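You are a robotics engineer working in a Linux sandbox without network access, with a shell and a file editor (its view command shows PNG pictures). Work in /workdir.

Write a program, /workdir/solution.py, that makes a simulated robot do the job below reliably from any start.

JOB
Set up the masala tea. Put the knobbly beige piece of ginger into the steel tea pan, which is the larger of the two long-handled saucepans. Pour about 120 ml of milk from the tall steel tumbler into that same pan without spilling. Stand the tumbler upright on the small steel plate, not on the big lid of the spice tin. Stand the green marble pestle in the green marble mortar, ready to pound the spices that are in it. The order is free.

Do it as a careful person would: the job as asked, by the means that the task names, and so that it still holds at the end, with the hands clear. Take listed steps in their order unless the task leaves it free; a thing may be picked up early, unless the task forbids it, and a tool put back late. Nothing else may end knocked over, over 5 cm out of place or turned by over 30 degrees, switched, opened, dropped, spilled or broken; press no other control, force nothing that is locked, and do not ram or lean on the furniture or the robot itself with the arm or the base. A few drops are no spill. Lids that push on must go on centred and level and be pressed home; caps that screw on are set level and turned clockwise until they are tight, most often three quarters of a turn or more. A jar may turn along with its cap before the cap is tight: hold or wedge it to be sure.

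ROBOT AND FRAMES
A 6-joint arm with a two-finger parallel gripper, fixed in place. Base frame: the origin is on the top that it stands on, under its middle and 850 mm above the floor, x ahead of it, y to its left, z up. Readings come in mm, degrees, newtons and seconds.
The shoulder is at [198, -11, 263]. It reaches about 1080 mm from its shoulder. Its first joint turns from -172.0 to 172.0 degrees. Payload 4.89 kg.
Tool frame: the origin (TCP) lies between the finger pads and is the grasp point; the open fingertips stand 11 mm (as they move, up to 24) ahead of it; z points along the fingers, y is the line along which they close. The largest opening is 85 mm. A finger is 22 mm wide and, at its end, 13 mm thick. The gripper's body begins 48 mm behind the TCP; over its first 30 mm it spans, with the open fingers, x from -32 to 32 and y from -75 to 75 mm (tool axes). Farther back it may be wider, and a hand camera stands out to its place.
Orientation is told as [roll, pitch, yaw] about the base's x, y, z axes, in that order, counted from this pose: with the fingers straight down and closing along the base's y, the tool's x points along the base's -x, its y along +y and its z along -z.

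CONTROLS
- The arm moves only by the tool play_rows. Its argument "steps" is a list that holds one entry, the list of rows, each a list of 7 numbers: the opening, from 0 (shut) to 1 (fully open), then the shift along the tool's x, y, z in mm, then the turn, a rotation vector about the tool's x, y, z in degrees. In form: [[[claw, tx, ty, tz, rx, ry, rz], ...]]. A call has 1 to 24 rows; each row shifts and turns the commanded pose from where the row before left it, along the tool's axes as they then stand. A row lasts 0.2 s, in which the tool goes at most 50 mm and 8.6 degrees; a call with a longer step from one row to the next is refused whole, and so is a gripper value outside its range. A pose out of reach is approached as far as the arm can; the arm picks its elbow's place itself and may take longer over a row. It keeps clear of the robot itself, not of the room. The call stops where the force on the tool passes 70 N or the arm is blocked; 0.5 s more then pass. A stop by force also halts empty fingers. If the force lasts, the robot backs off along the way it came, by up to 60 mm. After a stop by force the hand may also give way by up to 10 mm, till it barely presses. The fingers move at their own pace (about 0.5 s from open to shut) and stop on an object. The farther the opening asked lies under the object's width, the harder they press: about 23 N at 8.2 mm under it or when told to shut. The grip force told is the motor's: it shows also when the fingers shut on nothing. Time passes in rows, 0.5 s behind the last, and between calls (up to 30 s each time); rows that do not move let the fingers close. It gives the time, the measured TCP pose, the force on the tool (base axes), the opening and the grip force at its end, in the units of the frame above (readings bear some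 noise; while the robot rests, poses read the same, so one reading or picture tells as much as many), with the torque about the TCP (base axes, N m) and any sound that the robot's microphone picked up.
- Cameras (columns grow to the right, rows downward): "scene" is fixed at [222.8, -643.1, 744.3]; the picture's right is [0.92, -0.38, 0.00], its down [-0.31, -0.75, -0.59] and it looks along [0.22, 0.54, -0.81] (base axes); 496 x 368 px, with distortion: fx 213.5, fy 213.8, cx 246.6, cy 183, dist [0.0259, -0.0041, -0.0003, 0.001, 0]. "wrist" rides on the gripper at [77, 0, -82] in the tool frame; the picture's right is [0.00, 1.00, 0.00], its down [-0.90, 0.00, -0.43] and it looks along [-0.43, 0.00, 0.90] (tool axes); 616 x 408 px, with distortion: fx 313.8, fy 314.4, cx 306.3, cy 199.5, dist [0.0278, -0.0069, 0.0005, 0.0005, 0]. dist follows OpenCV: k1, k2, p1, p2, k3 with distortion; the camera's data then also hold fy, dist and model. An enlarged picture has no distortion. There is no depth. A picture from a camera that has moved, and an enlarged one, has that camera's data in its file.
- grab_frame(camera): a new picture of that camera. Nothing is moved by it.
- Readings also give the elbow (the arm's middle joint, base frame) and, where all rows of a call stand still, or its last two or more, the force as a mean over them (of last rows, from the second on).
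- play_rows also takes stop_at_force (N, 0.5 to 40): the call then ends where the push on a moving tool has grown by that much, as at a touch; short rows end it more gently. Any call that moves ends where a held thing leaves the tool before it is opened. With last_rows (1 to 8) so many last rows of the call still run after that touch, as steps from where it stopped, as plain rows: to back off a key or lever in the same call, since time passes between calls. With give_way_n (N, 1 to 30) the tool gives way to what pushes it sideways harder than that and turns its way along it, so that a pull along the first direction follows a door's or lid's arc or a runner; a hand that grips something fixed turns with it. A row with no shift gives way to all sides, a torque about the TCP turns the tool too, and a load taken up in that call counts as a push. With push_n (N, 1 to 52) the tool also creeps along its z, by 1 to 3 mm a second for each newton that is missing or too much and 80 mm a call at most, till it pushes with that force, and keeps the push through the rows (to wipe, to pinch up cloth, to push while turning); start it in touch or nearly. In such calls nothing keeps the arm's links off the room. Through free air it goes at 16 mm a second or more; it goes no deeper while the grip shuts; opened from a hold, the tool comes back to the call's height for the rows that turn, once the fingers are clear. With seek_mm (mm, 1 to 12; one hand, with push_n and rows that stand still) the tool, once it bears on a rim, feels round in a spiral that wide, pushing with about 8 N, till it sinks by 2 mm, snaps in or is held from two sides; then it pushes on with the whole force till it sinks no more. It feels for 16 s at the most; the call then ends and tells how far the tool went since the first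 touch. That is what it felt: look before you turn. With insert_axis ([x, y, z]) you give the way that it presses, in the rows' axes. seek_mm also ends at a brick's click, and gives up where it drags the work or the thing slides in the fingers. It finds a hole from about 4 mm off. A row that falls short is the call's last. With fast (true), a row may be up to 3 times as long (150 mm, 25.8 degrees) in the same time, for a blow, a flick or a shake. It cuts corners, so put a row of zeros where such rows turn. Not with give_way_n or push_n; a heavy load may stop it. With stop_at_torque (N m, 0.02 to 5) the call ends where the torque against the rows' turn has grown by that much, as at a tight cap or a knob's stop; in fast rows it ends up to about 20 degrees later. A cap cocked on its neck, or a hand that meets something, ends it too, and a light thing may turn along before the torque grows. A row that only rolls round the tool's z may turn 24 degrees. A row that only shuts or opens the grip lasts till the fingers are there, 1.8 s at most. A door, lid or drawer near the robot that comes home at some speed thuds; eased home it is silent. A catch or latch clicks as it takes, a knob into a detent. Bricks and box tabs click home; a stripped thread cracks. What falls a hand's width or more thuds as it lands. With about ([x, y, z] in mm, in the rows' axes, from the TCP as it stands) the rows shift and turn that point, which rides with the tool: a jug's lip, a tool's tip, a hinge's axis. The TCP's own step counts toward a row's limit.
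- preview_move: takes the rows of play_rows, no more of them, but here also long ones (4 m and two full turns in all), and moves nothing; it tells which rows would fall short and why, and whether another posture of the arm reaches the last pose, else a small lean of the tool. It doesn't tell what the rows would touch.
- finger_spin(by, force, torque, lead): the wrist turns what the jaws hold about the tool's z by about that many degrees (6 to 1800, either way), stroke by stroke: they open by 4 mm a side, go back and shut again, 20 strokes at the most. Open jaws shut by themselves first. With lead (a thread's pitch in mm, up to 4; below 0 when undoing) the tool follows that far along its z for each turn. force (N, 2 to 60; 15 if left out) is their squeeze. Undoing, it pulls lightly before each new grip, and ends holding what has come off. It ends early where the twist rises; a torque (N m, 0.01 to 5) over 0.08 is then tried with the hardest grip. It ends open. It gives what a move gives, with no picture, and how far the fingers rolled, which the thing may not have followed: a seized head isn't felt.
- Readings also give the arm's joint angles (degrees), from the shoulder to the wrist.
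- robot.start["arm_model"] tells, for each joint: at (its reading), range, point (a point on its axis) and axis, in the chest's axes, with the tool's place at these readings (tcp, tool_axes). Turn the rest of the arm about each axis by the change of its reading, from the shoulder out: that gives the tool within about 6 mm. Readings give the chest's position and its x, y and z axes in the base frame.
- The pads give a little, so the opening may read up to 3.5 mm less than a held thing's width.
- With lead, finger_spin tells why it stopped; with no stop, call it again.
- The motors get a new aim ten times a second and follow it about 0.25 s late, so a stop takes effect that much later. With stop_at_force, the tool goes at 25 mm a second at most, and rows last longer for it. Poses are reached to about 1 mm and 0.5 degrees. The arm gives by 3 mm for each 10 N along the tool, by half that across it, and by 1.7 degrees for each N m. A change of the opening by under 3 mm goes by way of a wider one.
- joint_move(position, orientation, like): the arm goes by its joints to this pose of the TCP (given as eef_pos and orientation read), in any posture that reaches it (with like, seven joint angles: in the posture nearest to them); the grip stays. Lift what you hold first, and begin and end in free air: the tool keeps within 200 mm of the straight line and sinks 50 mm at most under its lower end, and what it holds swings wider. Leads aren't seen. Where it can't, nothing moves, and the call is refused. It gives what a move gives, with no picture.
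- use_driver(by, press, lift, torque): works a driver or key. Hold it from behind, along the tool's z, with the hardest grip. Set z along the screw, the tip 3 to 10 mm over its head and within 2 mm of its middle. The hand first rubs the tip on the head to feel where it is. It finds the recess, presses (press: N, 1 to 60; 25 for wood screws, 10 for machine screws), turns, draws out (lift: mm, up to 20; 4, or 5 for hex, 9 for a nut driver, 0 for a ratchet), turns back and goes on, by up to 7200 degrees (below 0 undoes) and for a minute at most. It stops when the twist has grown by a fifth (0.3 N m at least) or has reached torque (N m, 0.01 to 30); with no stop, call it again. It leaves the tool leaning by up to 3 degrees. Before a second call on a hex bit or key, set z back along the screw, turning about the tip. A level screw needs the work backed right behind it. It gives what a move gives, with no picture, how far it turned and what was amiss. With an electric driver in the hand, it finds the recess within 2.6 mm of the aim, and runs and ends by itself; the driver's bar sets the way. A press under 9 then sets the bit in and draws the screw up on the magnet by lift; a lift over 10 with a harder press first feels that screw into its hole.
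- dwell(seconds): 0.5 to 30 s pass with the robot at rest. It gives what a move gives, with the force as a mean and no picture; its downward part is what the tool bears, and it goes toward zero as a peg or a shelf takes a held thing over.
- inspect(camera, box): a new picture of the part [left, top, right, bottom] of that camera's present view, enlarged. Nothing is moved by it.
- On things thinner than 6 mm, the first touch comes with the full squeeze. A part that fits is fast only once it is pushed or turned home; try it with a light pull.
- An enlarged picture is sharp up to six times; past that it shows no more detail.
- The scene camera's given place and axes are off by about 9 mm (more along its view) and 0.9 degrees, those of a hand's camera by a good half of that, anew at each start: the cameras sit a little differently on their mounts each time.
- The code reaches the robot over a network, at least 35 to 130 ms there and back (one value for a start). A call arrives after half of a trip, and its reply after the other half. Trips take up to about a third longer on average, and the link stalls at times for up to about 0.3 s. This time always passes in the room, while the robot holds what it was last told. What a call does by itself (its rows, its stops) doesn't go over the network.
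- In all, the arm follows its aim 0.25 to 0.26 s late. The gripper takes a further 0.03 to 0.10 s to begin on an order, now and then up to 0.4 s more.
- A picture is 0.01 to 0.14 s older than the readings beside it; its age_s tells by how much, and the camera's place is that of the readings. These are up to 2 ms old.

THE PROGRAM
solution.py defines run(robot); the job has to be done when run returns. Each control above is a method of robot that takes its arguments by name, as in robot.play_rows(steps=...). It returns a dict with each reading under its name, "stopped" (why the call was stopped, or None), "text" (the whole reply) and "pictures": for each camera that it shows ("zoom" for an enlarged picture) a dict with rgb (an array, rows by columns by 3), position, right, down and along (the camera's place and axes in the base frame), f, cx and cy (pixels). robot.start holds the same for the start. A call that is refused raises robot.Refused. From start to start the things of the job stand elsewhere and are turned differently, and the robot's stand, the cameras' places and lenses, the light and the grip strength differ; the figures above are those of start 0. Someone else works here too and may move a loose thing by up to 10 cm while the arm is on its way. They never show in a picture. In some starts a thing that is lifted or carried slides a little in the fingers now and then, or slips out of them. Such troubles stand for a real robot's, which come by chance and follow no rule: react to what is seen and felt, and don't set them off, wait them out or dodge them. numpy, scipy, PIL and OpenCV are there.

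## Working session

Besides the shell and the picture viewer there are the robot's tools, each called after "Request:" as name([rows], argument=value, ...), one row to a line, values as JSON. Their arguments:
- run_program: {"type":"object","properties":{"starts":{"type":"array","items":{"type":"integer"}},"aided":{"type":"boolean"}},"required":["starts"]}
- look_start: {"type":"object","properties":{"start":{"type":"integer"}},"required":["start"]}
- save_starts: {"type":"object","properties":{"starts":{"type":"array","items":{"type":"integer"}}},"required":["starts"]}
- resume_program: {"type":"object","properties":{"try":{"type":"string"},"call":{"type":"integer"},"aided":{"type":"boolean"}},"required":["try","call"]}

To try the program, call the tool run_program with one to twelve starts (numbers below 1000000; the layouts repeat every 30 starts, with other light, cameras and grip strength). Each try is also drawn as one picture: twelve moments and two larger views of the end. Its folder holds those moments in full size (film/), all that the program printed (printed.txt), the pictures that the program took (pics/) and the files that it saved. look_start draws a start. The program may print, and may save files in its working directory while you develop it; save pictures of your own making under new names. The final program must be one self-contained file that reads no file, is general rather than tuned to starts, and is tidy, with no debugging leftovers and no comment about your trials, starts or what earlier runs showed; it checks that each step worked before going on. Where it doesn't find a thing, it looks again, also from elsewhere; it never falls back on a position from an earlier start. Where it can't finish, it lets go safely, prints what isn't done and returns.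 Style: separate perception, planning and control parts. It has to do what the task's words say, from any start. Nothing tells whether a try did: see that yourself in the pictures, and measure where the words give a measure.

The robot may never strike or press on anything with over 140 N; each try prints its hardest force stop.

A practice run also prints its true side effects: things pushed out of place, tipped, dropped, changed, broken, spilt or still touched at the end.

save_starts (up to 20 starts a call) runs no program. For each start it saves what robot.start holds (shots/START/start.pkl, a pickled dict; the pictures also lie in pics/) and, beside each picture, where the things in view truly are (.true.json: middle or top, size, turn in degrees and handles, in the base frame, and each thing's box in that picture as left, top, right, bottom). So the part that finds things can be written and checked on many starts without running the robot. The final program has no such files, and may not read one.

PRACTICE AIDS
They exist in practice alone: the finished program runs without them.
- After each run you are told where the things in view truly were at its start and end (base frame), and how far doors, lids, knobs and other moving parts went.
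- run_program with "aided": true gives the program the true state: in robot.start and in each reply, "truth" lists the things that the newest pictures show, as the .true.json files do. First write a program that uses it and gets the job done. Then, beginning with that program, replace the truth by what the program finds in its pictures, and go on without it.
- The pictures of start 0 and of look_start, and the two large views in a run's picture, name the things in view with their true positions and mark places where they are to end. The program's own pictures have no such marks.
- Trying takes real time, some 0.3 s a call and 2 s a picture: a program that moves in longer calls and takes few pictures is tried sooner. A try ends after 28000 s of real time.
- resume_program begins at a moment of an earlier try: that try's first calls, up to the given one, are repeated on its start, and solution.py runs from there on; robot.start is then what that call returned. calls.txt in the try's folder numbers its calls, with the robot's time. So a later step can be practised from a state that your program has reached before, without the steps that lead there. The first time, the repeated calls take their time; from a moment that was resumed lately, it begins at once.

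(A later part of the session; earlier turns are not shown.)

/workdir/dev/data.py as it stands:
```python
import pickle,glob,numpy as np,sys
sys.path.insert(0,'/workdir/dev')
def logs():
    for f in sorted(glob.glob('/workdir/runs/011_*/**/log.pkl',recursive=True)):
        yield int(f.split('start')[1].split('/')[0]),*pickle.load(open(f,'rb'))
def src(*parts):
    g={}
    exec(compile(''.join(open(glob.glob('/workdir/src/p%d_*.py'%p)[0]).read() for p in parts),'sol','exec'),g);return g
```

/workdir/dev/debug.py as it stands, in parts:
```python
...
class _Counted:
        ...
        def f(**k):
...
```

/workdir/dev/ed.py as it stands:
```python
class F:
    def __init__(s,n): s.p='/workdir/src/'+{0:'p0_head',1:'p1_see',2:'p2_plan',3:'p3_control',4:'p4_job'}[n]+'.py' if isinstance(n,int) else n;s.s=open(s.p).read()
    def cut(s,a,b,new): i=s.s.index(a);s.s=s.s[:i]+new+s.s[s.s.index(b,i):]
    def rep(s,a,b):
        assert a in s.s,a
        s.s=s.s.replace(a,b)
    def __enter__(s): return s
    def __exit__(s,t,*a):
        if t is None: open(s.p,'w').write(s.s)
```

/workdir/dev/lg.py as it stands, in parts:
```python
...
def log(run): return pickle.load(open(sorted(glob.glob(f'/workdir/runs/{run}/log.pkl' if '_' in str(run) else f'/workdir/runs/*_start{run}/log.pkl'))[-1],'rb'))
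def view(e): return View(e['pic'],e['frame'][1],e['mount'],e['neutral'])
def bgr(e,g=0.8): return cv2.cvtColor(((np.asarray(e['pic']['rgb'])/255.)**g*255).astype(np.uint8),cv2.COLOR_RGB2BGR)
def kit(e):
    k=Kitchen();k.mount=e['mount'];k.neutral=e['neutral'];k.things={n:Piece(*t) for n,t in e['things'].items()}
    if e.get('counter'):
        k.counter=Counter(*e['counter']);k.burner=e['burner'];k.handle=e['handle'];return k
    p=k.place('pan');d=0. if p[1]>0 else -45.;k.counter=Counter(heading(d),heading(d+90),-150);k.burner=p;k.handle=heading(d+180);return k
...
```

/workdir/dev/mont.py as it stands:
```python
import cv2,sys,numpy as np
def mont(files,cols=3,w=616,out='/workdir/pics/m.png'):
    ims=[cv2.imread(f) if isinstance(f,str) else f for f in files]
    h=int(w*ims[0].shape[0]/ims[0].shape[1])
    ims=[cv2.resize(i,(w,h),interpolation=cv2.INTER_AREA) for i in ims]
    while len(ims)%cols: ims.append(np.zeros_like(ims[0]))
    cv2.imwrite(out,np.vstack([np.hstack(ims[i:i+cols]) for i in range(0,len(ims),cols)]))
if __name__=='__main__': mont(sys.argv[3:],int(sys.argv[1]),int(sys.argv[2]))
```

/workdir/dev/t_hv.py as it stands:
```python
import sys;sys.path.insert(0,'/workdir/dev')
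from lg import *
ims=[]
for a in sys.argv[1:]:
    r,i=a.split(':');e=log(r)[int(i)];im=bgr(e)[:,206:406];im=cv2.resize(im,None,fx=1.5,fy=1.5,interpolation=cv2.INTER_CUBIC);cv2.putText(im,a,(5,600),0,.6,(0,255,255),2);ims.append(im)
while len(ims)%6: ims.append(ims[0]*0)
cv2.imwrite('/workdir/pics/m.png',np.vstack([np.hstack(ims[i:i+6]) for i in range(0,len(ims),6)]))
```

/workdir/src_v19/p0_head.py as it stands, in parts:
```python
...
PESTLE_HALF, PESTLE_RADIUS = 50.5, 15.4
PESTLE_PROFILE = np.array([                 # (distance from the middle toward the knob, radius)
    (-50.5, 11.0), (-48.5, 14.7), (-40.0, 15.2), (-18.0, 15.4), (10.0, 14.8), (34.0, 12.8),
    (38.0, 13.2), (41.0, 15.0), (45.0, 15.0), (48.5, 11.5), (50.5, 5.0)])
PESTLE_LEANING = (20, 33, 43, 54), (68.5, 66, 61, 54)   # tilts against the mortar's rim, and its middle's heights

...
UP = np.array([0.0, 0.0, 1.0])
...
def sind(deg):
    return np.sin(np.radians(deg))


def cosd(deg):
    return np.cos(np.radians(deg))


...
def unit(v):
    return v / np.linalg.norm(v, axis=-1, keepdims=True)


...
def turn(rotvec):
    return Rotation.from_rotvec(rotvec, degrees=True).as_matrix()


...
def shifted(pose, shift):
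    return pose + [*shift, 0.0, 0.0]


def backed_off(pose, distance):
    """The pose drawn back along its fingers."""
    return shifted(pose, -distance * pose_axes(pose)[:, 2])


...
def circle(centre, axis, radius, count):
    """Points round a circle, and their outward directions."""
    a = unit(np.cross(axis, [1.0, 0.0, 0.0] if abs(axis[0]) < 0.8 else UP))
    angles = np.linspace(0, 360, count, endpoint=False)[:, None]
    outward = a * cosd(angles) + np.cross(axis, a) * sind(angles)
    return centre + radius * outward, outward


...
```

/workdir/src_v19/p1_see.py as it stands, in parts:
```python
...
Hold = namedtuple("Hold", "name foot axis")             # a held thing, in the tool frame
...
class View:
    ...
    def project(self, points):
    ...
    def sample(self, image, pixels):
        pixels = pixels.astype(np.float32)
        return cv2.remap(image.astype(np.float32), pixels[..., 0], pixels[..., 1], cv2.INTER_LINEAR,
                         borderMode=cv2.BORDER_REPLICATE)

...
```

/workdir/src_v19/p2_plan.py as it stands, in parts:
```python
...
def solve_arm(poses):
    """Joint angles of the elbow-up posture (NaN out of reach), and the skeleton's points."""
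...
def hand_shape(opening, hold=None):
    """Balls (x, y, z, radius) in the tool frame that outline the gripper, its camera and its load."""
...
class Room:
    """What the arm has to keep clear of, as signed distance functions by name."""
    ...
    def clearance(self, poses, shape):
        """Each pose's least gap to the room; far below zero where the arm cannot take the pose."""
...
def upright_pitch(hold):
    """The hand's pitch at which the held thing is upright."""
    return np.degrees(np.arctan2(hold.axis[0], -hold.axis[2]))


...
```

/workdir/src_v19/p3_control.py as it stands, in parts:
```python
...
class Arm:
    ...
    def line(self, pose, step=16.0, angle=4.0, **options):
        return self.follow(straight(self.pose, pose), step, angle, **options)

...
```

```bash
cd /workdir; grep -n -E "TROUBLE|TIPPED|take|touch_down" runs/035_start183/dbg.txt | cut -c1-200 | head; cat > /tmp/t.py <<'E'
import sys;sys.path.insert(0,'/workdir/dev')
from lg import *
L=log('035_start183');k=kit(L[-1]);k.things.pop('pestle',0);r=Room(k)
p=np.array([470,-570,95,246,-79.5])
for q in [p,backed_off(p,70),shifted(p,70*UP),shifted(p,140*UP)]+[shifted(p,70*UP)+[0,0,0,0,n] for n in(15,30)]:
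    print(q,solve_arm(q[None])[0],r.clearance(q[None],hand_shape(44)))
E
python3 /tmp/t.py; for s in 190 200 186 193; do echo == $s; grep -E "TROUBLE|TIPPED|take|touch_down|pestle_stands|bed_pestle|SOUND|STOP" runs/035_start$s/dbg.txt | cut -c1-140 | head -40; done
```

```text
13:[69] take pestle [ 567.  -603.2   28.4   92.4   28. ] w29.7 hold foot[60.5  0.4 46.6] up-62.1
15:[79] touch_down 54.43 [ 514.4 -451.2]
17:[86] touch_down 21.30 [ 508.1 -501.6]
24:TIPPED -1
26:[101] TROUBLE in move the hand was stopped [ 470.3 -569.9   95.1  246.4  -79.5] 44.1 stopped in row 4: the force on the tool changed by as much as was asked; the commanded pose now lies on the row'
27:[103] TROUBLE in go there is no clear way [ 470.3 -569.9   95.1  246.4  -79.5] 84.8 stopped in row 4: the force on the tool changed by as much as was asked; the commanded pose now lies on the row's
28:[103] TROUBLE in go there is no clear way [ 470.3 -569.9   95.1  246.4  -79.5] 84.8 stopped in row 4: the force on the tool changed by as much as was asked; the commanded pose now lies on the row's
29:[103] TROUBLE in go there is no clear way [ 470.3 -569.9   95.1  246.4  -79.5] 84.8 stopped in row 4: the force on the tool changed by as much as was asked; the commanded pose now lies on the row's
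30:[103] TROUBLE in go there is no clear way [ 470.3 -569.9   95.1  246.4  -79.5] 84.8 stopped in row 4: the force on the tool changed by as much as was asked; the commanded pose now lies on the row's
31:[103] TROUBLE in go there is no clear way [ 470.3 -569.9   95.1  246.4  -79.5] 84.8 stopped in row 4: the force on the tool changed by as much as was asked; the commanded pose now lies on the row's
[ 470.  -570.    95.   246.   -79.5] [[ -77.4   87.6    8.9   19.5   54.1 -172.3]] [-1000.]
[ 442.  -632.9  107.8  246.   -79.5] [[ -80.     nan    nan    nan   56.7 -173. ]] [-1000.]
[ 470.  -570.   165.   246.   -79.5] [[ -77.4   83.4    7.5   13.8   54.1 -172.3]] [-1000.]
[ 470.  -570.   235.   246.   -79.5] [[ -77.4    nan    nan    nan   54.1 -172.3]] [-1000.]
[ 470.  -570.   165.   246.   -64.5] [[ -76.6   65.9   36.1   43.    56.7 -161.8]] [92.9]
[ 470.  -570.   165.   246.   -49.5] [[ -75.1   55.5   51.4   64.6   61.4 -152.3]] [90.8]
== 190
[53] take pestle [784.3  13.1  27.2 136.6  42. ] w29.5 hold foot[52.7  0.8 62.9] up-48.2
[64] touch_down 56.00 [673.5 -36.9]
[69] touch_down 20.68 [626.9 -11.5]
[77] bed_pestle 19.58
[89] touch_down 54.04 [674.  -38.8]
[94] touch_down 20.86 [632.4 -12.8]
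[102] bed_pestle 17.06
TIPPED 1
[116] pestle_stands False
[116] TROUBLE in stand_pestle the pestle is not seen upright in the mortar [725.4  56.5 167.4 217.1  56.1] 84.8 stopped in row 18: the force
[152] pestle_stands False
[173] take pestle [669.  -38.8  89.3 134.    3. ] w29.3 hold foot[62.6 -4.2 68.5] up-47.9
[183] touch_down None [663.9  27.7]
[183] bed_pestle None
[193] touch_down None [665.7  31. ]
[193] bed_pestle None
[204] touch_down None [666.1  28.9]
[204] bed_pestle None
[216] touch_down None [666.6  29.8]
[216] bed_pestle None
[227] touch_down None [665.3  29.8]
[227] bed_pestle None
[238] touch_down None [664.7  29.6]
[238] bed_pestle None
[249] touch_down None [666.1  26.6]
[249] bed_pestle None
[250] TROUBLE in stand_pestle the pestle does not come down in the mortar [659.1  22.6 175.3 233.7 -46.7] 29.3 stopped in row 18: the force 
[290] pestle_stands False
[310] take pestle [674.  -33.3  89.3 146.    3. ] w29.2 hold foot[62.4  0.8 69.1] up-48.0
[319] touch_down None [664.2  29.1]
[319] bed_pestle None
[330] touch_down None [666.1  30.7]
[330] bed_pestle None
[341] touch_down None [666.5  30.1]
[341] bed_pestle None
[352] touch_down None [666.   31.5]
[352] bed_pestle None
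[362] touch_down None [666.3  28.7]
[362] bed_pestle None
[373] touch_down None [665.8  29.9]
== 200
[48] take pestle [ 528.1 -510.4   27.2   91.4   42. ] w29.0 hold foot[52.8  0.9 63.4] up-48.0
[58] touch_down 57.19 [ 416.  -550.8]
[63] touch_down 24.24 [ 375.  -534.6]
[73] bed_pestle 20.82
[83] touch_down 54.35 [ 415.5 -550.3]
[88] touch_down 22.00 [ 374.3 -535.6]
[100] bed_pestle 17.36
TIPPED 1
[114] pestle_stands False
[114] TROUBLE in stand_pestle the pestle is not seen upright in the mortar [ 481.1 -551.1  169.1  164.3   55.4] 85.2 stopped in row 6: the f
[144] pestle_stands False
[164] take pestle [ 405.  -549.6   87.3  134.    -3. ] w28.7 hold foot[54.2  0.  60.5] up-48.2
[173] touch_down 56.81 [ 388.5 -476.9]
[178] touch_down 23.70 [ 391.3 -518.8]
[188] bed_pestle 19.80
[197] touch_down 58.69 [ 389.7 -480.4]
[202] touch_down 20.78 [ 391.9 -522.8]
[212] bed_pestle 18.27
[222] touch_down 54.00 [ 389.3 -480.7]
[227] touch_down 20.09 [ 391.  -517.6]
[238] bed_pestle 18.40
[248] touch_down 55.26 [ 388.4 -478.4]
[253] touch_down 17.40 [ 387.9 -526.6]
[258] bed_pestle 17.40
[271] pestle_stands False
[271] TROUBLE in stand_pestle the pestle is not seen upright in the mortar [ 485.  -525.9  168.9  177.9   55.9] 85.3 stopped in row 6: the f
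[306] pestle_stands False
[327] take pestle [ 389.6 -480.6   89.3 -100.     3. ] w29.5 hold foot[61.7  0.  68.5] up-47.5
[336] touch_down 56.93 [ 421.4 -505.1]
[341] touch_down 17.69 [ 386.6 -533.5]
[347] bed_pestle 17.19
[360] pestle_stands True
== 186
[49] take pestle [784.3  13.3  27.2 136.5  42. ] w29.1 hold foot[52.3 -0.2 63.6] up-47.8
[58] touch_down 55.18 [702.4 -52.8]
[63] touch_down 21.30 [ 696.7 -108.1]
[71] bed_pestle 19.40
[81] touch_down 54.22 [702.8 -55.7]
[86] touch_down 21.10 [ 698.  -105.1]
[97] bed_pestle 17.00
TIPPED 1
[111] pestle_stands False
[111] TROUBLE in stand_pestle the pestle is not seen upright in the mortar [753.2 -15.7 170.4 231.   55.5] 85.1 stopped in row 4: the force 
[143] pestle_stands False
[164] take pestle [ 701.4  -57.1   89.3 -108.     3. ] w29.7 hold foot[63.1 -0.6 68.8] up-48.0
[173] touch_down None [729.1 -79.4]
[173] bed_pestle None
[185] touch_down None [730.8 -78. ]
[185] bed_pestle None
[195] touch_down None [729.4 -79.2]
[195] bed_pestle None
[206] touch_down None [730.1 -79.7]
[206] bed_pestle None
[217] touch_down None [730.8 -78.1]
[217] bed_pestle None
[228] touch_down None [728.9 -79.4]
[228] bed_pestle None
[239] touch_down None [728.8 -79.3]
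[239] bed_pestle None
[240] TROUBLE in stand_pestle the pestle does not come down in the mortar [720.5 -82.4 177.2 203.5 -47.9] 29.7 stopped in row 4: the force o
[278] pestle_stands False
[299] take pestle [ 704.1  -58.    89.3 -108.     3. ] w29.2 hold foot[63.5 -0.9 68.7] up-48.2
[309] touch_down 56.46 [ 649.6 -122.8]
[314] touch_down 21.28 [687.1 -87.4]
[324] bed_pestle 17.29
[337] pestle_stands True
== 193
[48] take pestle [ 491.3 -498.    28.4   28.2   28. ] w29.6 hold foot[60.1 -0.4 46.6] up-62.0
[57] touch_down 55.74 [ 336.1 -520.5]
[62] touch_down 20.80 [ 388.5 -518.9]
[74] bed_pestle 17.12
TIPPED 1
[88] pestle_stands False
[88] TROUBLE in stand_pestle the pestle is not seen upright in the mortar [ 482.4 -552.1  169.8  167.5   55.7] 85.0 stopped in row 8: the fo
[119] pestle_stands False
[139] take pestle [ 340.8 -520.    87.4  -14.     3. ] w29.6 hold foot[64.6 -0.5 67.4] up-51.0
[149] touch_down 51.50 [ 397.3 -488.2]
[154] touch_down 17.50 [ 391.3 -527.2]
[159] bed_pestle 17.02
[173] pestle_stands True
```

```bash
cd /workdir; cat > dev/t_hl.py <<'E'
import sys,glob;sys.path.insert(0,'/workdir/dev')
from lg import *
for d in sys.argv[1:]:
    run=d.split('/')[-1]
    print(run,[i for i,e in enumerate(log(run)) if e['hold'] and e['hold'][0]=='pestle'])
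E
python3 dev/t_hl.py runs/035_start{186,190,193,200} runs/033_start{193,201}
```

```text
035_start186 [10, 11, 24, 25, 26, 27, 28, 29, 30, 41]
035_start190 [10, 11, 24, 25, 26, 27, 28, 29, 30, 41, 42, 43, 44, 45, 46, 47, 58, 59, 60, 61, 62, 63, 64, 75, 76, 77, 78, 79, 80, 81]
035_start193 [10, 23]
035_start200 [10, 11, 24, 25, 26, 27, 40]
033_start193 [43]
033_start201 [55, 56, 57, 58, 59]
```

```bash
cd /workdir; python3 dev/t_hv.py 035_start186:10 035_start186:24 035_start186:41 035_start190:24 035_start190:25 035_start200:10 035_start200:11 035_start200:24 035_start200:27 033_start193:43 033_start201:55 033_start201:59; python3 -c "
import cv2;im=cv2.imread('pics/m.png');print(im.shape);cv2.imwrite('pics/m.png',cv2.resize(im,None,fx=.8,fy=.8,interpolation=cv2.INTER_AREA))"
```

```text
(1224, 1800, 3)
```

View /workdir/pics/m.png

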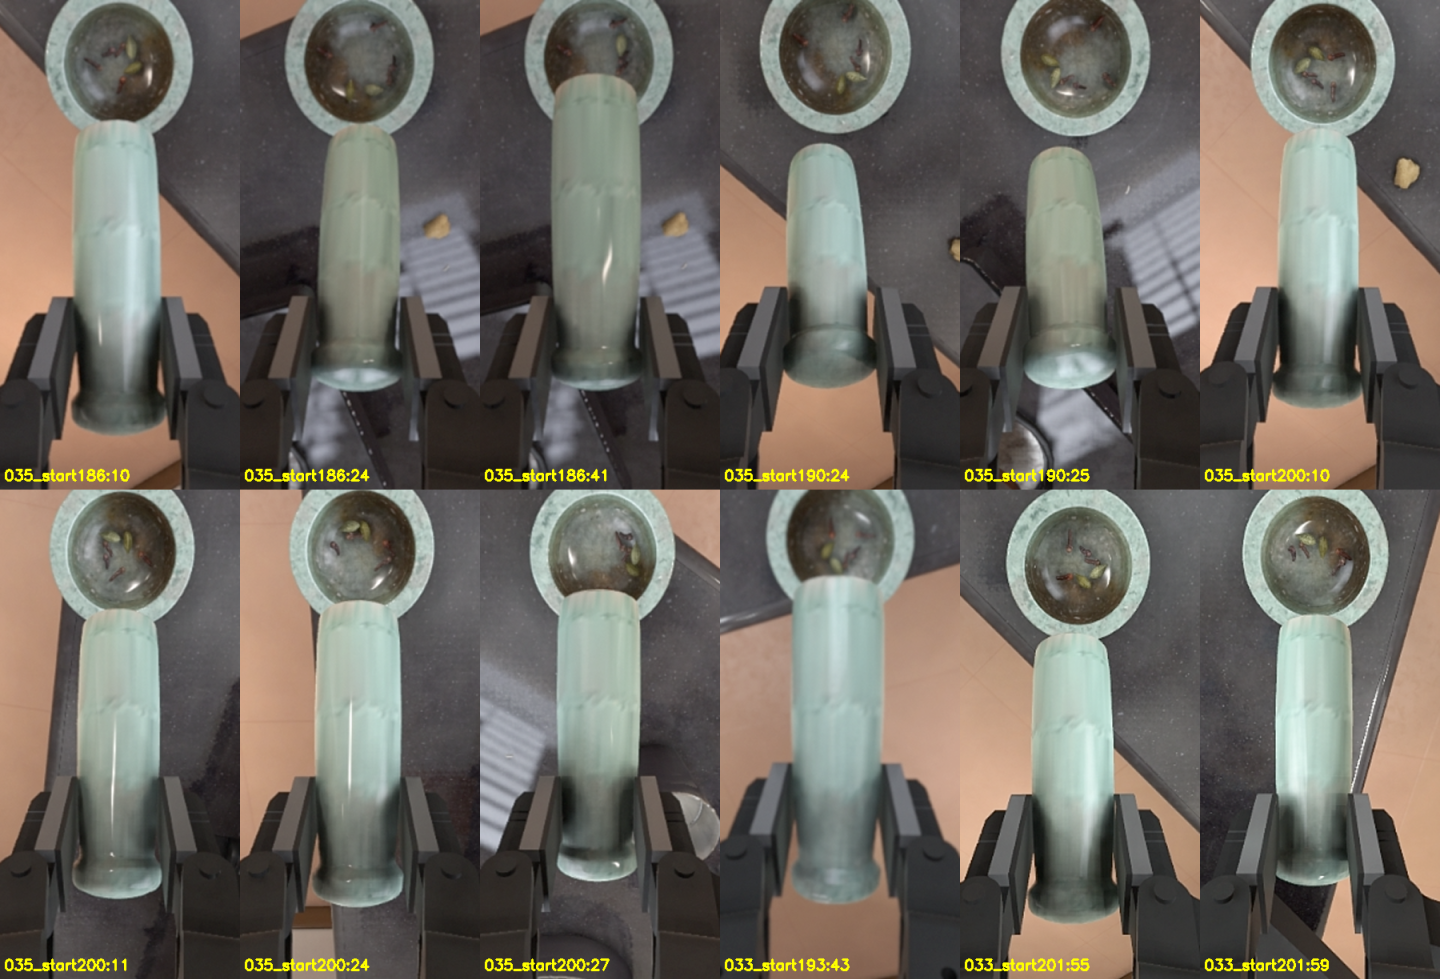

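```bash
cd /workdir; cat > dev/held.py <<'E'
def pestle_outline(eye, centre, axis):
    """Points and outward directions on the pestle's outline: round both ends, and along the head's half."""
    side = unit(np.cross(axis, centre - eye))
    along, angles = np.arange(-44.0, 7.0, 2.5)[:, None], np.linspace(-45, 45, 9)[:, None]
    points = [centre + along * axis + s * np.interp(along, *PESTLE_PROFILE.T) * side for s in (-1, 1)]
    outwards = [np.tile(s * side, (len(along), 1)) for s in (-1, 1)]
    for end in (-1, 1):
        outward = end * np.cross(unit(centre + end * 46 * axis - eye), side) * cosd(angles) + side * sind(angles)
        radial = outward - np.outer(outward @ axis, axis)
        reach = np.column_stack([outward @ axis, np.linalg.norm(radial, axis=1)]) @ PESTLE_PROFILE.T
        s, r = PESTLE_PROFILE[reach.argmax(1)].T[..., None]
        points.append(centre + s * axis + r * unit(radial))
        outwards.append(outward)
    return np.vstack(points), np.vstack(outwards)


def find_held_pestle(view, frame, hold, full=False):
    """How the pestle sits in the hand, however it has slid or swung; and the share of its outline that fits."""
    place, axes = frame
    rgb = cv2.GaussianBlur(view.rgb, (0, 0), 0.7)
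    pivot = hold.foot + ((np.array([0, 0, 8.0]) - hold.foot) @ hold.axis) * hold.axis

    def moved(p):
        """After a swing, a slide, a shift across, and a small skew and shift along the fingers' closing line."""
        swing = turn([0, p[0], 0])
        axis = unit(swing @ hold.axis + [0, sind(p[3]), 0])
        foot = pivot + (p[1] + (hold.foot - pivot) @ hold.axis) * axis + p[2] * np.cross(axis, [0, 1, 0])
        return Hold("pestle", foot + [0, p[4] - pivot[1], 0], axis)

    def outline(p):
        _, foot, axis = moved(p)
        return pestle_outline(view.eye, place + axes @ (foot + PESTLE_HALF * axis), axes @ axis)

    def steps(p, offsets):
        points, outward = outline(p)
        lines = points[:, None] + offsets[:, None] * outward[:, None]
        inner, outer = (view.sample(rgb, view.project(lines + d * outward[:, None])) for d in (-0.4, 0.4))
        return np.linalg.norm(inner - outer, axis=-1), lines, outward

    def refine(p):
        for width in (3.0, 1.5, 1.0):
            offsets = np.linspace(-width, width, 41)
            step, lines, outward = steps(p, offsets)
            edges = lines[np.arange(len(lines)), step.argmax(1)]
            rays = unit(edges - view.eye)
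            normals = unit(outward - rays * (outward * rays).sum(1, keepdims=True))

            def misses(q):
                return ((outline(q)[0] - edges) * normals).sum(1)

            p = optimize.least_squares(lambda q: np.append(misses(q), q * [0, 0, 0.08, 0, 0]), p,
                                       loss="cauchy", f_scale=width / 4).x
        return (np.abs(misses(p)) < 0.5).mean(), tuple(p), misses(p)

    def score(p):
        step = np.sqrt(steps(p, np.linspace(-1.2, 1.2, 5))[0].max(1))
        return step[:-18].mean() + step[-18:].mean()

    starts = [np.array([swing, slide, 0.01, 0.01, 0.01]) for swing in np.arange(-45.1, 16, 2.0) for slide in np.arange(-20.1, 12, 2.0)]
    support, best, res = max((refine(p) for p in sorted(starts, key=score)[-3:]), key=lambda r: r[0])
    if full: return moved(np.array(best)), support, np.array(best), res, view.project(outline(np.array(best))[0])
    return moved(np.array(best)), support
E
cat > dev/t_fh.py <<'E'
import sys,glob,time;sys.path.insert(0,'/workdir/dev')
from lg import *
exec(open('/workdir/dev/held.py').read())
ims=[];R=[]
items=[]
for a in sys.argv[1:]:
    if ':' in a: r,i=a.split(':');items.append((r,int(i),log(r)[int(i)]))
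    else:
        r=a.split('/')[-1]
        try: L=log(r)
        except Exception: continue
        items+=[(r,i,e) for i,e in enumerate(L) if e['hold'] and e['hold'][0]=='pestle'][:1]
for r,i,e in items:
    t=time.time();h0=Hold(*e['hold']);h,s,p,res,px=find_held_pestle(view(e),e['frame'],h0,True);R.append(res)
    print(r,i,f'sup {s:.2f}',p,f'up {upright_pitch(h0):.1f}->{upright_pitch(h):.1f} dfoot',h.foot-h0.foot,f'{time.time()-t:.1f}s')
    im=cv2.resize(bgr(e),None,fx=1.2,fy=1.2,interpolation=cv2.INTER_CUBIC)
    for q in px: cv2.circle(im,tuple(int(round(v)) for v in (q+.5)*1.2-.5),1,(0,0,255),-1)
    im=im[:,270:470].copy();cv2.putText(im,f'{r[2:3]}{r[9:]}:{i}',(5,480),0,.6,(0,255,255),2);ims.append(im)
np.set_printoptions(precision=2);M=np.median(R,0);print((M[:21]+M[21:42])/2,M[42:51],M[51:])
while len(ims)%6: ims.append(ims[0]*0)
cv2.imwrite('/workdir/pics/m.png',np.vstack([np.hstack(ims[i:i+6]) for i in range(0,min(len(ims),12),6)]))
E
export OMP_NUM_THREADS=1 OPENBLAS_NUM_THREADS=1
python3 dev/t_fh.py runs/03[0135]_start* | cut -c1-150; python3 dev/t_fh.py 035_start186:10 035_start186:24 035_start186:41 035_start190:24 035_start190:25 035_start200:10 035_start200:11 035_start200:24 035_start200:27 033_start193:43 033_start201:55 033_start201:59
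```

```text
030_start180 32 sup 0.95 [ 4.6  0.6 -3.4  0.8  0.7] up -55.1->-59.7 dfoot [ 0.8 -0.4 -2.2] 1.3s
030_start181 35 sup 0.87 [ 5.9  0.8 -4.1  0.3 -0.5] up -48.3->-54.2 dfoot [ 1.5 -1.1 -2.9] 1.2s
030_start182 41 sup 0.93 [ 4.5 -0.  -5.8  0.2 -0.6] up -48.3->-52.8 dfoot [ 0.1 -0.3  0.3] 1.6s
030_start187 33 sup 0.63 [ 5.6 -1.9  1.9 -1.9 -1.1] up -62.0->-67.6 dfoot [ 5.9  1.5 -8.3] 1.4s
030_start189 32 sup 0.87 [ 6.8  1.3 -3.6  0.8  0.6] up -55.1->-61.9 dfoot [ 1.6 -0.1 -4.7] 1.2s
030_start192 34 sup 0.95 [ 3.8 -0.3 -3.   0.8 -0.2] up -48.1->-51.9 dfoot [ 1.5 -1.  -1.1] 1.5s
031_start183 34 sup 0.97 [ 3.8  0.5 -1.8  0.4  0.7] up -62.0->-65.8 dfoot [ 0.8  0.3 -2.8] 1.2s
031_start184 33 sup 0.85 [ 8.7  1.  -6.3  1.3  1. ] up -48.2->-56.9 dfoot [ 2.9 -0.7 -4.6] 1.2s
031_start185 34 sup 0.88 [ 0.9 -1.  -1.4 -0.1 -1.1] up -48.2->-49.1 dfoot [ 0.5 -1.2  0.9] 1.6s
031_start186 32 sup 0.87 [ 6.   0.4 -3.7  0.9  1. ] up -48.3->-54.3 dfoot [ 2.4 -0.1 -3.4] 1.2s
031_start188 33 sup 0.87 [ 6.7  1.7 -3.9 -1.1  0.3] up -62.1->-68.8 dfoot [ 1.   1.4 -5.8] 1.7s
031_start193 33 sup 0.58 [  6.  -21.7   0.7  -0.6  -0.9] up -62.0->-68.0 dfoot [23.5  0.3  0.7] 1.6s
031_start194 32 sup 0.85 [ 8.2  0.8 -6.8  0.1  0.5] up -47.8->-56.0 dfoot [ 2.3  0.3 -3.5] 1.7s
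031_start201 90 sup 0.90 [ 5.  -0.1 -2.  -0.2 -0. ] up -47.7->-52.7 dfoot [ 3.1  0.3 -3.4] 1.9s
033_start190 32 sup 0.87 [ 5.1  0.5 -5.   0.5  0.5] up -48.1->-53.2 dfoot [ 0.9 -0.  -1.6] 1.5s
033_start191 43 sup 0.87 [ 5.9  0.5 -3.8 -0.2 -0.1] up -47.8->-53.7 dfoot [ 1.9  0.5 -2.8] 1.4s
033_start193 43 sup 0.60 [  6.2 -21.8   0.2   0.6   0.2] up -62.1->-68.3 dfoot [23.6  0.2  0.8] 2.4s
033_start195 41 sup 0.98 [ 3.2  1.  -1.8 -0.1  0.2] up -62.4->-65.6 dfoot [ 0.1  0.2 -2.4] 1.4s
033_start196 105 sup 0.88 [ 4.   0.  -3.8 -1.1  0.8] up -62.0->-66.0 dfoot [ 1.   0.9 -1.7] 1.4s
033_start197 42 sup 0.90 [ 5.2  0.5 -7.7  0.2  0.2] up -48.1->-53.3 dfoot [-1.   0.1  0.9] 1.7s
033_start198 41 sup 0.93 [ 8.   0.4 -8.5  0.2 -1.2] up -47.6->-55.6 dfoot [ 1.5 -1.4 -1.5] 1.9s
033_start199 41 sup 0.83 [ 6.6  0.7 -5.3  0.8  0.7] up -48.0->-54.6 dfoot [ 1.9 -0.  -3. ] 1.7s
033_start200 41 sup 0.87 [ 7.5  0.3 -6.7  0.7  0.9] up -47.9->-55.4 dfoot [ 2.2  0.6 -2.5] 1.5s
033_start201 55 sup 0.87 [-7.9 -2.6 -1.7  1.6  0.6] up -48.0->-40.1 dfoot [-7.2 -2.  10.4] 1.7s
033_start304 32 sup 0.88 [ 5.4 -0.  -4.  -0.1  0. ] up -48.2->-53.6 dfoot [ 2.2 -0.2 -2.4] 1.6s
035_start183 12 sup 0.95 [ 3.8  0.6 -2.1  0.4  0.8] up -62.1->-65.9 dfoot [ 0.7 -0.  -2.6] 1.4s
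035_start186 10 sup 0.90 [ 4.9 -0.1 -4.1  1.1  1.2] up -47.8->-52.7 dfoot [ 1.8 -0.1 -1.7] 1.8s
035_start190 10 sup 0.90 [ 5.5  0.1 -5.3  1.3  0.7] up -48.2->-53.7 dfoot [ 1.4 -1.6 -1.5] 4.8s
035_start191 10 sup 0.80 [ 6.4  0.6 -4.2  0.2  0.4] up -48.1->-54.5 dfoot [ 2.1  0.4 -3.1] 1.8s
035_start193 10 sup 0.87 [ 4.7  0.4 -1.8 -0.2 -1.1] up -62.0->-66.7 dfoot [ 1.5 -0.3 -3.9] 2.5s
035_start196 14 sup 0.90 [ 5.2 -0.1 -2.3  0.6  1.1] up -61.9->-67.1 dfoot [ 2.   0.9 -3.7] 1.9s
035_start200 10 sup 0.82 [-6.7 -3.6 -2.2  0.4  0.2] up -48.0->-41.3 dfoot [-5.6 -0.8 10.4] 2.1s
035_start208 10 sup 0.88 [ 4.6 -0.1 -3.2  0.8  0.8] up -48.1->-52.7 dfoot [ 2.  -0.2 -2.1] 1.8s
[ 0.06  0.01 -0.04 -0.09 -0.07 -0.04 -0.06 -0.1  -0.08 -0.05 -0.04 -0.1  -0.16 -0.18 -0.22 -0.15 -0.03 -0.03  0.06  0.03  0.02] [ 0.58  0.65 -0.04  0.
035_start186 10 sup 0.90 [ 4.9 -0.1 -4.1  1.1  1.2] up -47.8->-52.7 dfoot [ 1.8 -0.1 -1.7] 2.0s
035_start186 24 sup 0.93 [-16.9  -2.6  -0.6  -1.1   0.3] up -48.0->-31.1 dfoot [-19.    2.4  18.9] 1.5s
035_start186 41 sup 0.93 [ 9.7 -0.3 -7.6 -0.2 -0.3] up -48.2->-57.9 dfoot [ 5.1  0.4 -5.3] 4.2s
035_start190 24 sup 0.98 [-27.5  -2.5   0.1  -0.8  -0.2] up -47.9->-20.4 dfoot [-33.2  -1.9  25.6] 1.4s
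035_start190 25 sup 1.00 [-27.9  -2.4  -1.4  -0.5   0.3] up -47.9->-20.0 dfoot [-35.2  -1.9  26.1] 1.6s
035_start200 10 sup 0.82 [-6.7 -3.6 -2.2  0.4  0.2] up -48.0->-41.3 dfoot [-5.6 -0.8 10.4] 1.7s
035_start200 11 sup 0.95 [ 4.7  2.1 -9.5  0.1  0.3] up -48.0->-52.7 dfoot [-3.3 -0.5  1.2] 2.4s
035_start200 24 sup 0.90 [ 6.6 -0.8 -6.3  0.   0.1] up -48.2->-54.8 dfoot [ 2.4  0.2 -1.2] 1.7s
035_start200 27 sup 0.98 [ 16.1   3.  -17.4  -0.   -0.2] up -48.2->-64.3 dfoot [ 2.6 -0.  -4.9] 1.5s
033_start193 43 sup 0.60 [  6.2 -21.8   0.2   0.6   0.2] up -62.1->-68.3 dfoot [23.6  0.2  0.8] 1.9s
033_start201 55 sup 0.87 [-7.9 -2.6 -1.7  1.6  0.6] up -48.0->-40.1 dfoot [-7.2 -2.  10.4] 2.3s
033_start201 59 sup 0.88 [  7.4   3.1 -19.8   0.4  -0.3] up -48.0->-55.4 dfoot [-6.7 -1.3  5.6] 1.6s
[-0.19 -0.14 -0.19 -0.19 -0.17 -0.1  -0.12 -0.07 -0.05 -0.03  0.01 -0.04 -0.08 -0.08 -0.07 -0.09 -0.04  0.02  0.07  0.03  0.05] [ 0.42  0.16  0.02 -0.11  0.1  -0.04  0.18  0.11  0.23] [ 0.04 -0.03  0.07  0.16  0.1   0.06  0.1  -0.03 -0.02]
```

View /workdir/pics/m.png

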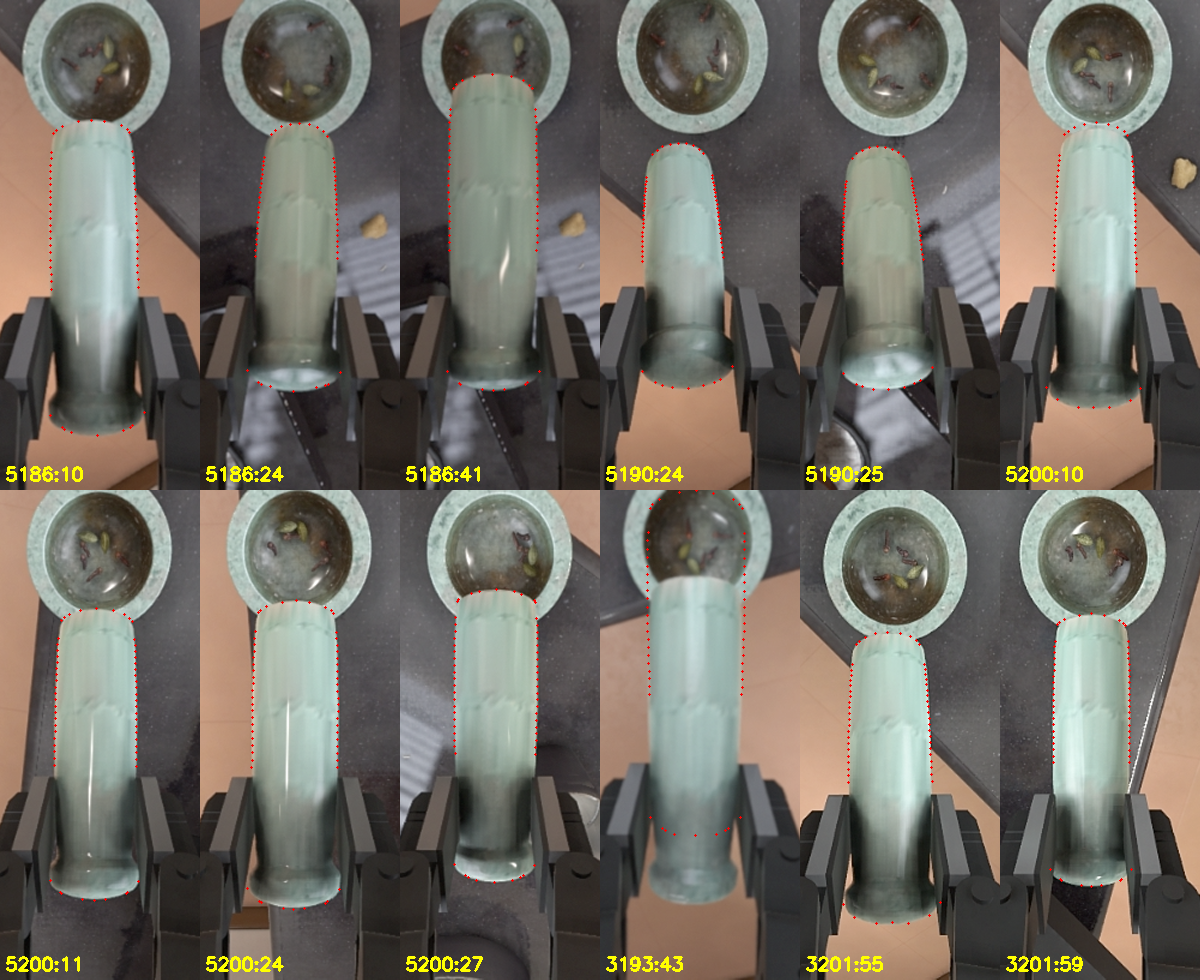

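```bash
cd /workdir; cat > dev/t_fp.py <<'E'
import sys,glob,time;sys.path.insert(0,'/workdir/dev')
from lg import *
exec(open('/workdir/dev/held.py').read())
R=[];T=[]
for d in sorted(glob.glob('/workdir/runs/03[0135]_start*')):
    r=d.split('/')[-1]
    if r in('033_start201','035_start200'): continue
    try: L=log(r)
    except Exception: continue
    for e in [e for e in L if e['hold'] and e['hold'][0]=='pestle'][:1]:
        v=view(e);h=Hold(*e['hold']);place,axes=e['frame'];rgb=cv2.GaussianBlur(v.rgb,(0,0),0.7)
        P,O=pestle_outline(v.eye,place+axes@(h.foot+50.5*h.axis),axes@h.axis)
        off=np.linspace(-3.5,3.5,141);lines=P[:,None]+off[:,None]*O[:,None]
        a,b=(v.sample(rgb,v.project(lines+d*O[:,None])) for d in(-.4,.4))
        x=off[np.linalg.norm(a-b,axis=-1).argmax(1)];R.append(x)
        t=[l for l in open(d+'/dbg.txt') if 'touch_down' in l][0].split()[2]
        print(r,f'{upright_pitch(h):.0f} foot {np.median(x[44:49]):.1f} knob {np.median(x[53:58]):.1f} r1 {np.median((x[:6]+x[21:27])/2):.2f} r2 {np.median((x[12:21]+x[33:42])/2):.2f} touch',t)
np.set_printoptions(precision=2);R=np.array(R);M=np.median(R,0);s=np.arange(-44,7,2.5)
print(np.column_stack([s,np.median((R[:,:21]+R[:,21:42])/2,0)+np.interp(s,*PESTLE_PROFILE.T)]).T);print(M[42:51],M[51:])
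E
python3 dev/t_fp.py
```

```text
030_start180 -55 foot -0.3 knob -1.2 r1 0.08 r2 -0.07 touch 3.31
030_start181 -48 foot -0.3 knob -0.9 r1 0.23 r2 0.05 touch 4.72
030_start182 -48 foot -1.0 knob -1.8 r1 -0.14 r2 -0.25 touch 4.02
030_start187 -62 foot -0.0 knob -0.6 r1 1.13 r2 0.10 touch 3.85
030_start189 -55 foot 0.4 knob -1.2 r1 0.44 r2 0.18 touch 4.82
030_start192 -48 foot 0.5 knob -1.4 r1 0.25 r2 0.10 touch 4.04
031_start183 -62 foot -0.1 knob -1.1 r1 0.28 r2 -0.17 touch 4.19
031_start184 -48 foot 0.5 knob -1.0 r1 0.45 r2 -0.17 touch 4.51
031_start185 -48 foot 0.5 knob -1.4 r1 0.10 r2 0.70 touch 5.01
031_start186 -48 foot 0.6 knob -0.8 r1 0.51 r2 -0.12 touch 4.80
031_start188 -62 foot -0.6 knob -0.3 r1 0.38 r2 0.25 touch 4.74
031_start193 -62 foot 1.2 knob -0.2 r1 0.51 r2 0.38 touch 5.35
031_start194 -48 foot 0.3 knob -1.1 r1 0.38 r2 -0.22 touch 4.49
031_start201 -48 foot 2.4 knob -0.6 r1 0.44 r2 0.03 touch 1.65
033_start190 -48 foot -0.4 knob -1.1 r1 0.04 r2 0.05 touch 4.87
033_start191 -48 foot 0.1 knob -0.6 r1 0.35 r2 0.13 touch 4.38
033_start193 -62 foot 1.0 knob -0.6 r1 0.41 r2 0.25 touch 5.21
033_start195 -62 foot -0.4 knob -0.5 r1 0.20 r2 0.10 touch 4.10
033_start196 -62 foot 0.3 knob -1.4 r1 1.21 r2 0.13 touch 0.13
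033_start197 -48 foot 2.4 knob -1.8 r1 -0.19 r2 -0.52 touch 3.94
033_start198 -48 foot -0.6 knob -1.8 r1 0.10 r2 -0.10 touch 4.45
033_start199 -48 foot -0.2 knob -1.1 r1 0.23 r2 0.03 touch 4.72
033_start200 -48 foot 0.2 knob -1.6 r1 0.26 r2 -0.02 touch 3.54
033_start304 -48 foot 1.0 knob -1.2 r1 0.60 r2 -0.07 touch 4.87
035_start183 -62 foot -0.1 knob -1.2 r1 0.21 r2 -0.25 touch 54.43
035_start186 -48 foot 0.5 knob -1.2 r1 0.33 r2 -0.20 touch 55.18
035_start190 -48 foot -0.0 knob -1.5 r1 0.10 r2 -0.07 touch 56.00
035_start191 -48 foot 1.0 knob -0.9 r1 0.30 r2 0.23 touch 55.81
035_start193 -62 foot 0.5 knob -0.8 r1 0.30 r2 0.20 touch 55.74
035_start196 -62 foot 0.5 knob -1.7 r1 0.38 r2 -0.02 touch 55.38
035_start208 -48 foot 0.7 knob -1.1 r1 0.26 r2 0.05 touch 55.80
[[-44.   -41.5  -39.   -36.5  -34.   -31.5  -29.   -26.5  -24.   -21.5  -19.   -16.5  -14.   -11.5   -9.    -6.5   -4.    -1.5    1.     3.5    6.  ]
 [ 15.24  15.41  15.53  15.58  15.58  15.53  15.53  15.47  15.5   15.52  15.49  15.49  15.46  15.44  15.38  15.28  15.1   14.97  14.79  14.64  14.74]]
[ 0.   -0.05  0.4   0.35  0.    0.25  0.3   0.4   0.05] [-0.35 -1.1  -1.15 -1.15 -1.15 -1.05 -0.95 -0.75  0.2 ]
```

```bash
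cd /workdir/dev; python3 - <<'E'
from ed import F
with F(0) as f:
    f.cut("    (-50.5, 11.0), (-48.5, 14.7)","PESTLE_LEANING","""    (-50.5, 11.0), (-48.5, 14.7), (-44.0, 15.2), (-38.0, 15.55), (-11.0, 15.45), (3.0, 14.7), (34.0, 12.8),
    (38.0, 13.2), (41.0, 15.0), (44.3, 15.0), (47.6, 11.3), (49.8, 5.0)])
""")
with F('/workdir/dev/held.py') as f:
    f.rep("q * [0, 0, 0.08, 0, 0]","q * PRIOR")
    f.rep("def pestle_outline","PRIOR=[0.0,0,float(__import__('os').environ.get('PR',.08)),0,0]\ndef pestle_outline")
    f.rep("sorted(starts, key=score)[-3:])","sorted(starts, key=score)[-3:]+[np.full(5,.01)])")
E
cd ..; export OMP_NUM_THREADS=1 OPENBLAS_NUM_THREADS=1
PR=0.08 python3 dev/t_fh.py runs/03[0135]_start* | cut -c1-150 > /tmp/a.txt & PR=0.25 python3 dev/t_fh.py runs/03[0135]_start* | cut -c1-150 > /tmp/b.txt; wait; paste <(sed 's/ up.*dfoot//;s/ [0-9.]*s$//' /tmp/a.txt) <(sed 's/.*sup//;s/ up.*dfoot//;s/ [0-9.]*s$//' /tmp/b.txt)
```

```text
030_start180 32 sup 0.95 [-1.4 -0.4  0.1  0.7  0.6] [-0.7 -0.4  1.5]	 0.97 [-1.2 -0.3  0.1  0.7  0.6] [-0.6 -0.4  1.4]
030_start181 35 sup 0.88 [-0.  -0.  -0.6  0.3 -0.5] [-0.4 -1.1  0.5]	 0.90 [-0.2 -0.  -0.4  0.3 -0.5] [-0.4 -1.1  0.5]
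030_start182 41 sup 0.93 [-2.2 -1.  -1.2 -0.1 -0.8] [-2.  -0.1  3.6]	 0.95 [-2.6 -1.1 -0.9 -0.1 -0.8] [-2.1 -0.1  3.8]
030_start187 33 sup 0.90 [-0.4  0.2  0.6 -1.2 -0.8] [-0.2  0.9 -0. ]	 0.90 [-0.1  0.3  0.3 -1.2 -0.8] [-0.2  0.8 -0.3]
030_start189 32 sup 0.88 [0.5 0.2 0.  0.7 0.6] [ 0.2 -0.  -0.7]	 0.88 [ 0.8  0.2 -0.1  0.7  0.6] [ 0.3 -0.  -0.9]
030_start192 34 sup 0.95 [-1.6 -0.8  1.   0.7 -0.2] [-0.  -1.   1.3]	 0.97 [-0.9 -0.8  0.5  0.8 -0.2] [ 0.1 -1.   1. ]
031_start183 34 sup 0.97 [ 0.3 -0.  -0.2  0.3  0.7] [ 0.1  0.3 -0.2]	 0.95 [ 0.2 -0.  -0.1  0.4  0.7] [ 0.1  0.3 -0.1]
031_start184 33 sup 0.95 [ 1.1 -0.1 -0.4  1.1  0.8] [ 0.7 -0.6 -0.7]	 0.95 [ 0.6 -0.1 -0.   1.1  0.9] [ 0.6 -0.6 -0.5]
031_start185 34 sup 0.88 [-4.3 -0.9  2.9 -0.1 -1.1] [-1.  -1.1  2.5]	 0.88 [-4.1 -0.9  2.7 -0.1 -1.1] [-1.  -1.1  2.4]
031_start186 32 sup 0.88 [ 1.3  0.  -0.2  1.   1. ] [ 0.9 -0.2 -1.2]	 0.92 [ 1.3  0.  -0.2  1.   1. ] [ 0.9 -0.2 -1.2]
031_start188 33 sup 0.97 [ 1.2  0.8 -0.4 -1.   0.5] [-0.1  1.4 -1.6]	 0.97 [ 1.   0.8 -0.2 -1.1  0.4] [-0.2  1.4 -1.5]
031_start193 33 sup 0.95 [-1.  -0.2  2.8 -0.2 -0.8] [ 1.  -0.4 -1.3]	 0.93 [-0.8 -0.2  2.8 -0.1 -0.8] [ 1.  -0.4 -1.4]
031_start194 32 sup 0.97 [ 1.  -0.2 -0.9  0.3  0.6] [ 0.5  0.2 -0.3]	 0.97 [ 0.3 -0.3 -0.3  0.3  0.6] [0.3 0.1 0. ]
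031_start201 90 sup 0.95 [-0.4 -0.1  1.7 -0.   0.1] [ 0.8  0.1 -0.7]	 0.97 [1.3 0.3 0.1 0.  0.2] [ 1.   0.1 -1.5]
033_start190 32 sup 0.98 [-2.8 -0.3  1.6  0.7  0.6] [-1.2 -0.2  1.8]	 0.97 [-1.8 -0.3  0.8  0.6  0.6] [-0.9 -0.1  1.4]
033_start191 43 sup 0.93 [ 0.5 -0.  -0.4  0.4  0.3] [ 0.1  0.1 -0.1]	 0.95 [ 0.2 -0.  -0.3  0.4  0.3] [0.  0.1 0. ]
033_start193 43 sup 0.93 [-0.5 -0.2  1.5  0.1 -0.5] [ 0.7  0.2 -0.7]	 0.95 [-0.4 -0.2  1.6  0.1 -0.5] [ 0.7  0.3 -0.8]
033_start195 41 sup 0.93 [-1.1  0.3  0.4  0.   0.3] [-0.7  0.1  0.8]	 0.97 [-0.9  0.3  0.3  0.   0.3] [-0.7  0.1  0.7]
033_start196 105 sup 0.92 [-1.7 -0.7  1.  -1.   1. ] [-0.1  0.8  1.6]	 0.92 [-1.1 -0.6  0.5 -0.9  1. ] [-0.   0.8  1.3]
033_start197 42 sup 0.95 [-0.8 -0.8 -3.3  0.6  0.5] [-2.3 -0.1  3.7]	 0.93 [-1.4 -0.8 -2.7  0.6  0.5] [-2.4 -0.1  3.8]
033_start198 41 sup 0.97 [-0.9 -0.8 -1.  -0.  -1.4] [-0.9 -1.3  2.2]	 0.95 [-1.6 -0.9 -0.3 -0.  -1.4] [-1.1 -1.3  2.4]
033_start199 41 sup 0.97 [ 0.1 -0.1 -0.4  0.6  0.4] [-0.1  0.   0.2]	 0.97 [-0.1 -0.2 -0.2  0.6  0.4] [-0.1  0.   0.4]
033_start200 41 sup 0.95 [ 0.7 -0.5 -1.3  0.9  1.1] [0.1 0.4 0.6]	 0.97 [-0.4 -0.6 -0.4  0.9  1.1] [-0.2  0.4  1.1]
033_start201 55 sup 0.97 [-6.9 -2.  -2.5  1.6  0.7] [-7.1 -2.   9.5]	 0.98 [-8.2 -2.  -1.1  1.6  0.6] [-7.4 -2.   9.8]
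033_start304 32 sup 0.92 [ 1.6 -0.4 -0.4 -0.1  0. ] [ 1.4 -0.2 -1. ]	 0.92 [ 1.4 -0.4 -0.3 -0.1 -0. ] [ 1.3 -0.2 -1. ]
035_start183 12 sup 0.97 [ 0.5 -0.  -0.7  0.4  0.8] [-0.  0.  0.]	 0.97 [ 0.2 -0.  -0.4  0.4  0.8] [-0.1  0.   0.2]
035_start186 10 sup 0.90 [ 0.7 -0.4 -0.6  1.2  1.2] [ 0.5 -0.3 -0. ]	 0.90 [ 0.1 -0.4 -0.2  1.3  1.3] [ 0.3 -0.3  0.3]
035_start190 10 sup 0.97 [-0.8 -0.6 -0.4  1.5  0.8] [-0.6 -1.7  1.5]	 0.97 [-1.1 -0.6 -0.2  1.5  0.8] [-0.7 -1.7  1.6]
035_start191 10 sup 0.90 [-0.3 -0.2  0.1  0.8  0.7] [-0.1  0.   0.4]	 0.92 [-0.4 -0.2  0.1  0.8  0.7] [-0.1 -0.   0.4]
035_start193 10 sup 0.95 [-0.7 -0.3  1.1 -0.1 -1.1] [ 0.3 -0.4 -0. ]	 0.93 [-0.6 -0.2  1.  -0.1 -1.1] [ 0.3 -0.3 -0.1]
035_start196 14 sup 0.93 [ 1.7 -0.4 -0.7  0.8  1.2] [ 1.   0.8 -1.1]	 0.93 [ 1.7 -0.4 -0.7  0.8  1.2] [ 1.1  0.8 -1.1]
035_start200 10 sup 0.90 [-8.9 -2.8 -2.   0.7  0.5] [-8.4 -1.  11.6]	 0.90 [-10.2  -2.8  -0.6   0.7   0.5] [-8.6 -1.  11.8]
035_start208 10 sup 0.93 [-2.3 -0.6  2.4  0.6  0.6] [-0.  -0.1  1. ]	 0.93 [-1.9 -0.5  2.   0.7  0.7] [ 0.  -0.1  0.8]
[-0.04 -0.06 -0.04 -0.03 -0.    0.01 -0.03 -0.05 -0.04 -0.01 -0.03 -0.02 -0.05  0.03 -0.04 -0.06 -0.04  0.01  0.02  0.01 -0.09] [ 0.14  0.11 -0.04 -0.	[-0.07 -0.07 -0.07 -0.04 -0.    0.   -0.02 -0.05 -0.05 -0.02 -0.02 -0.02 -0.04  0.03 -0.05 -0.06 -0.03 -0.    0.01  0.02 -0.07] [ 0.11  0.09  0.   -0.
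```

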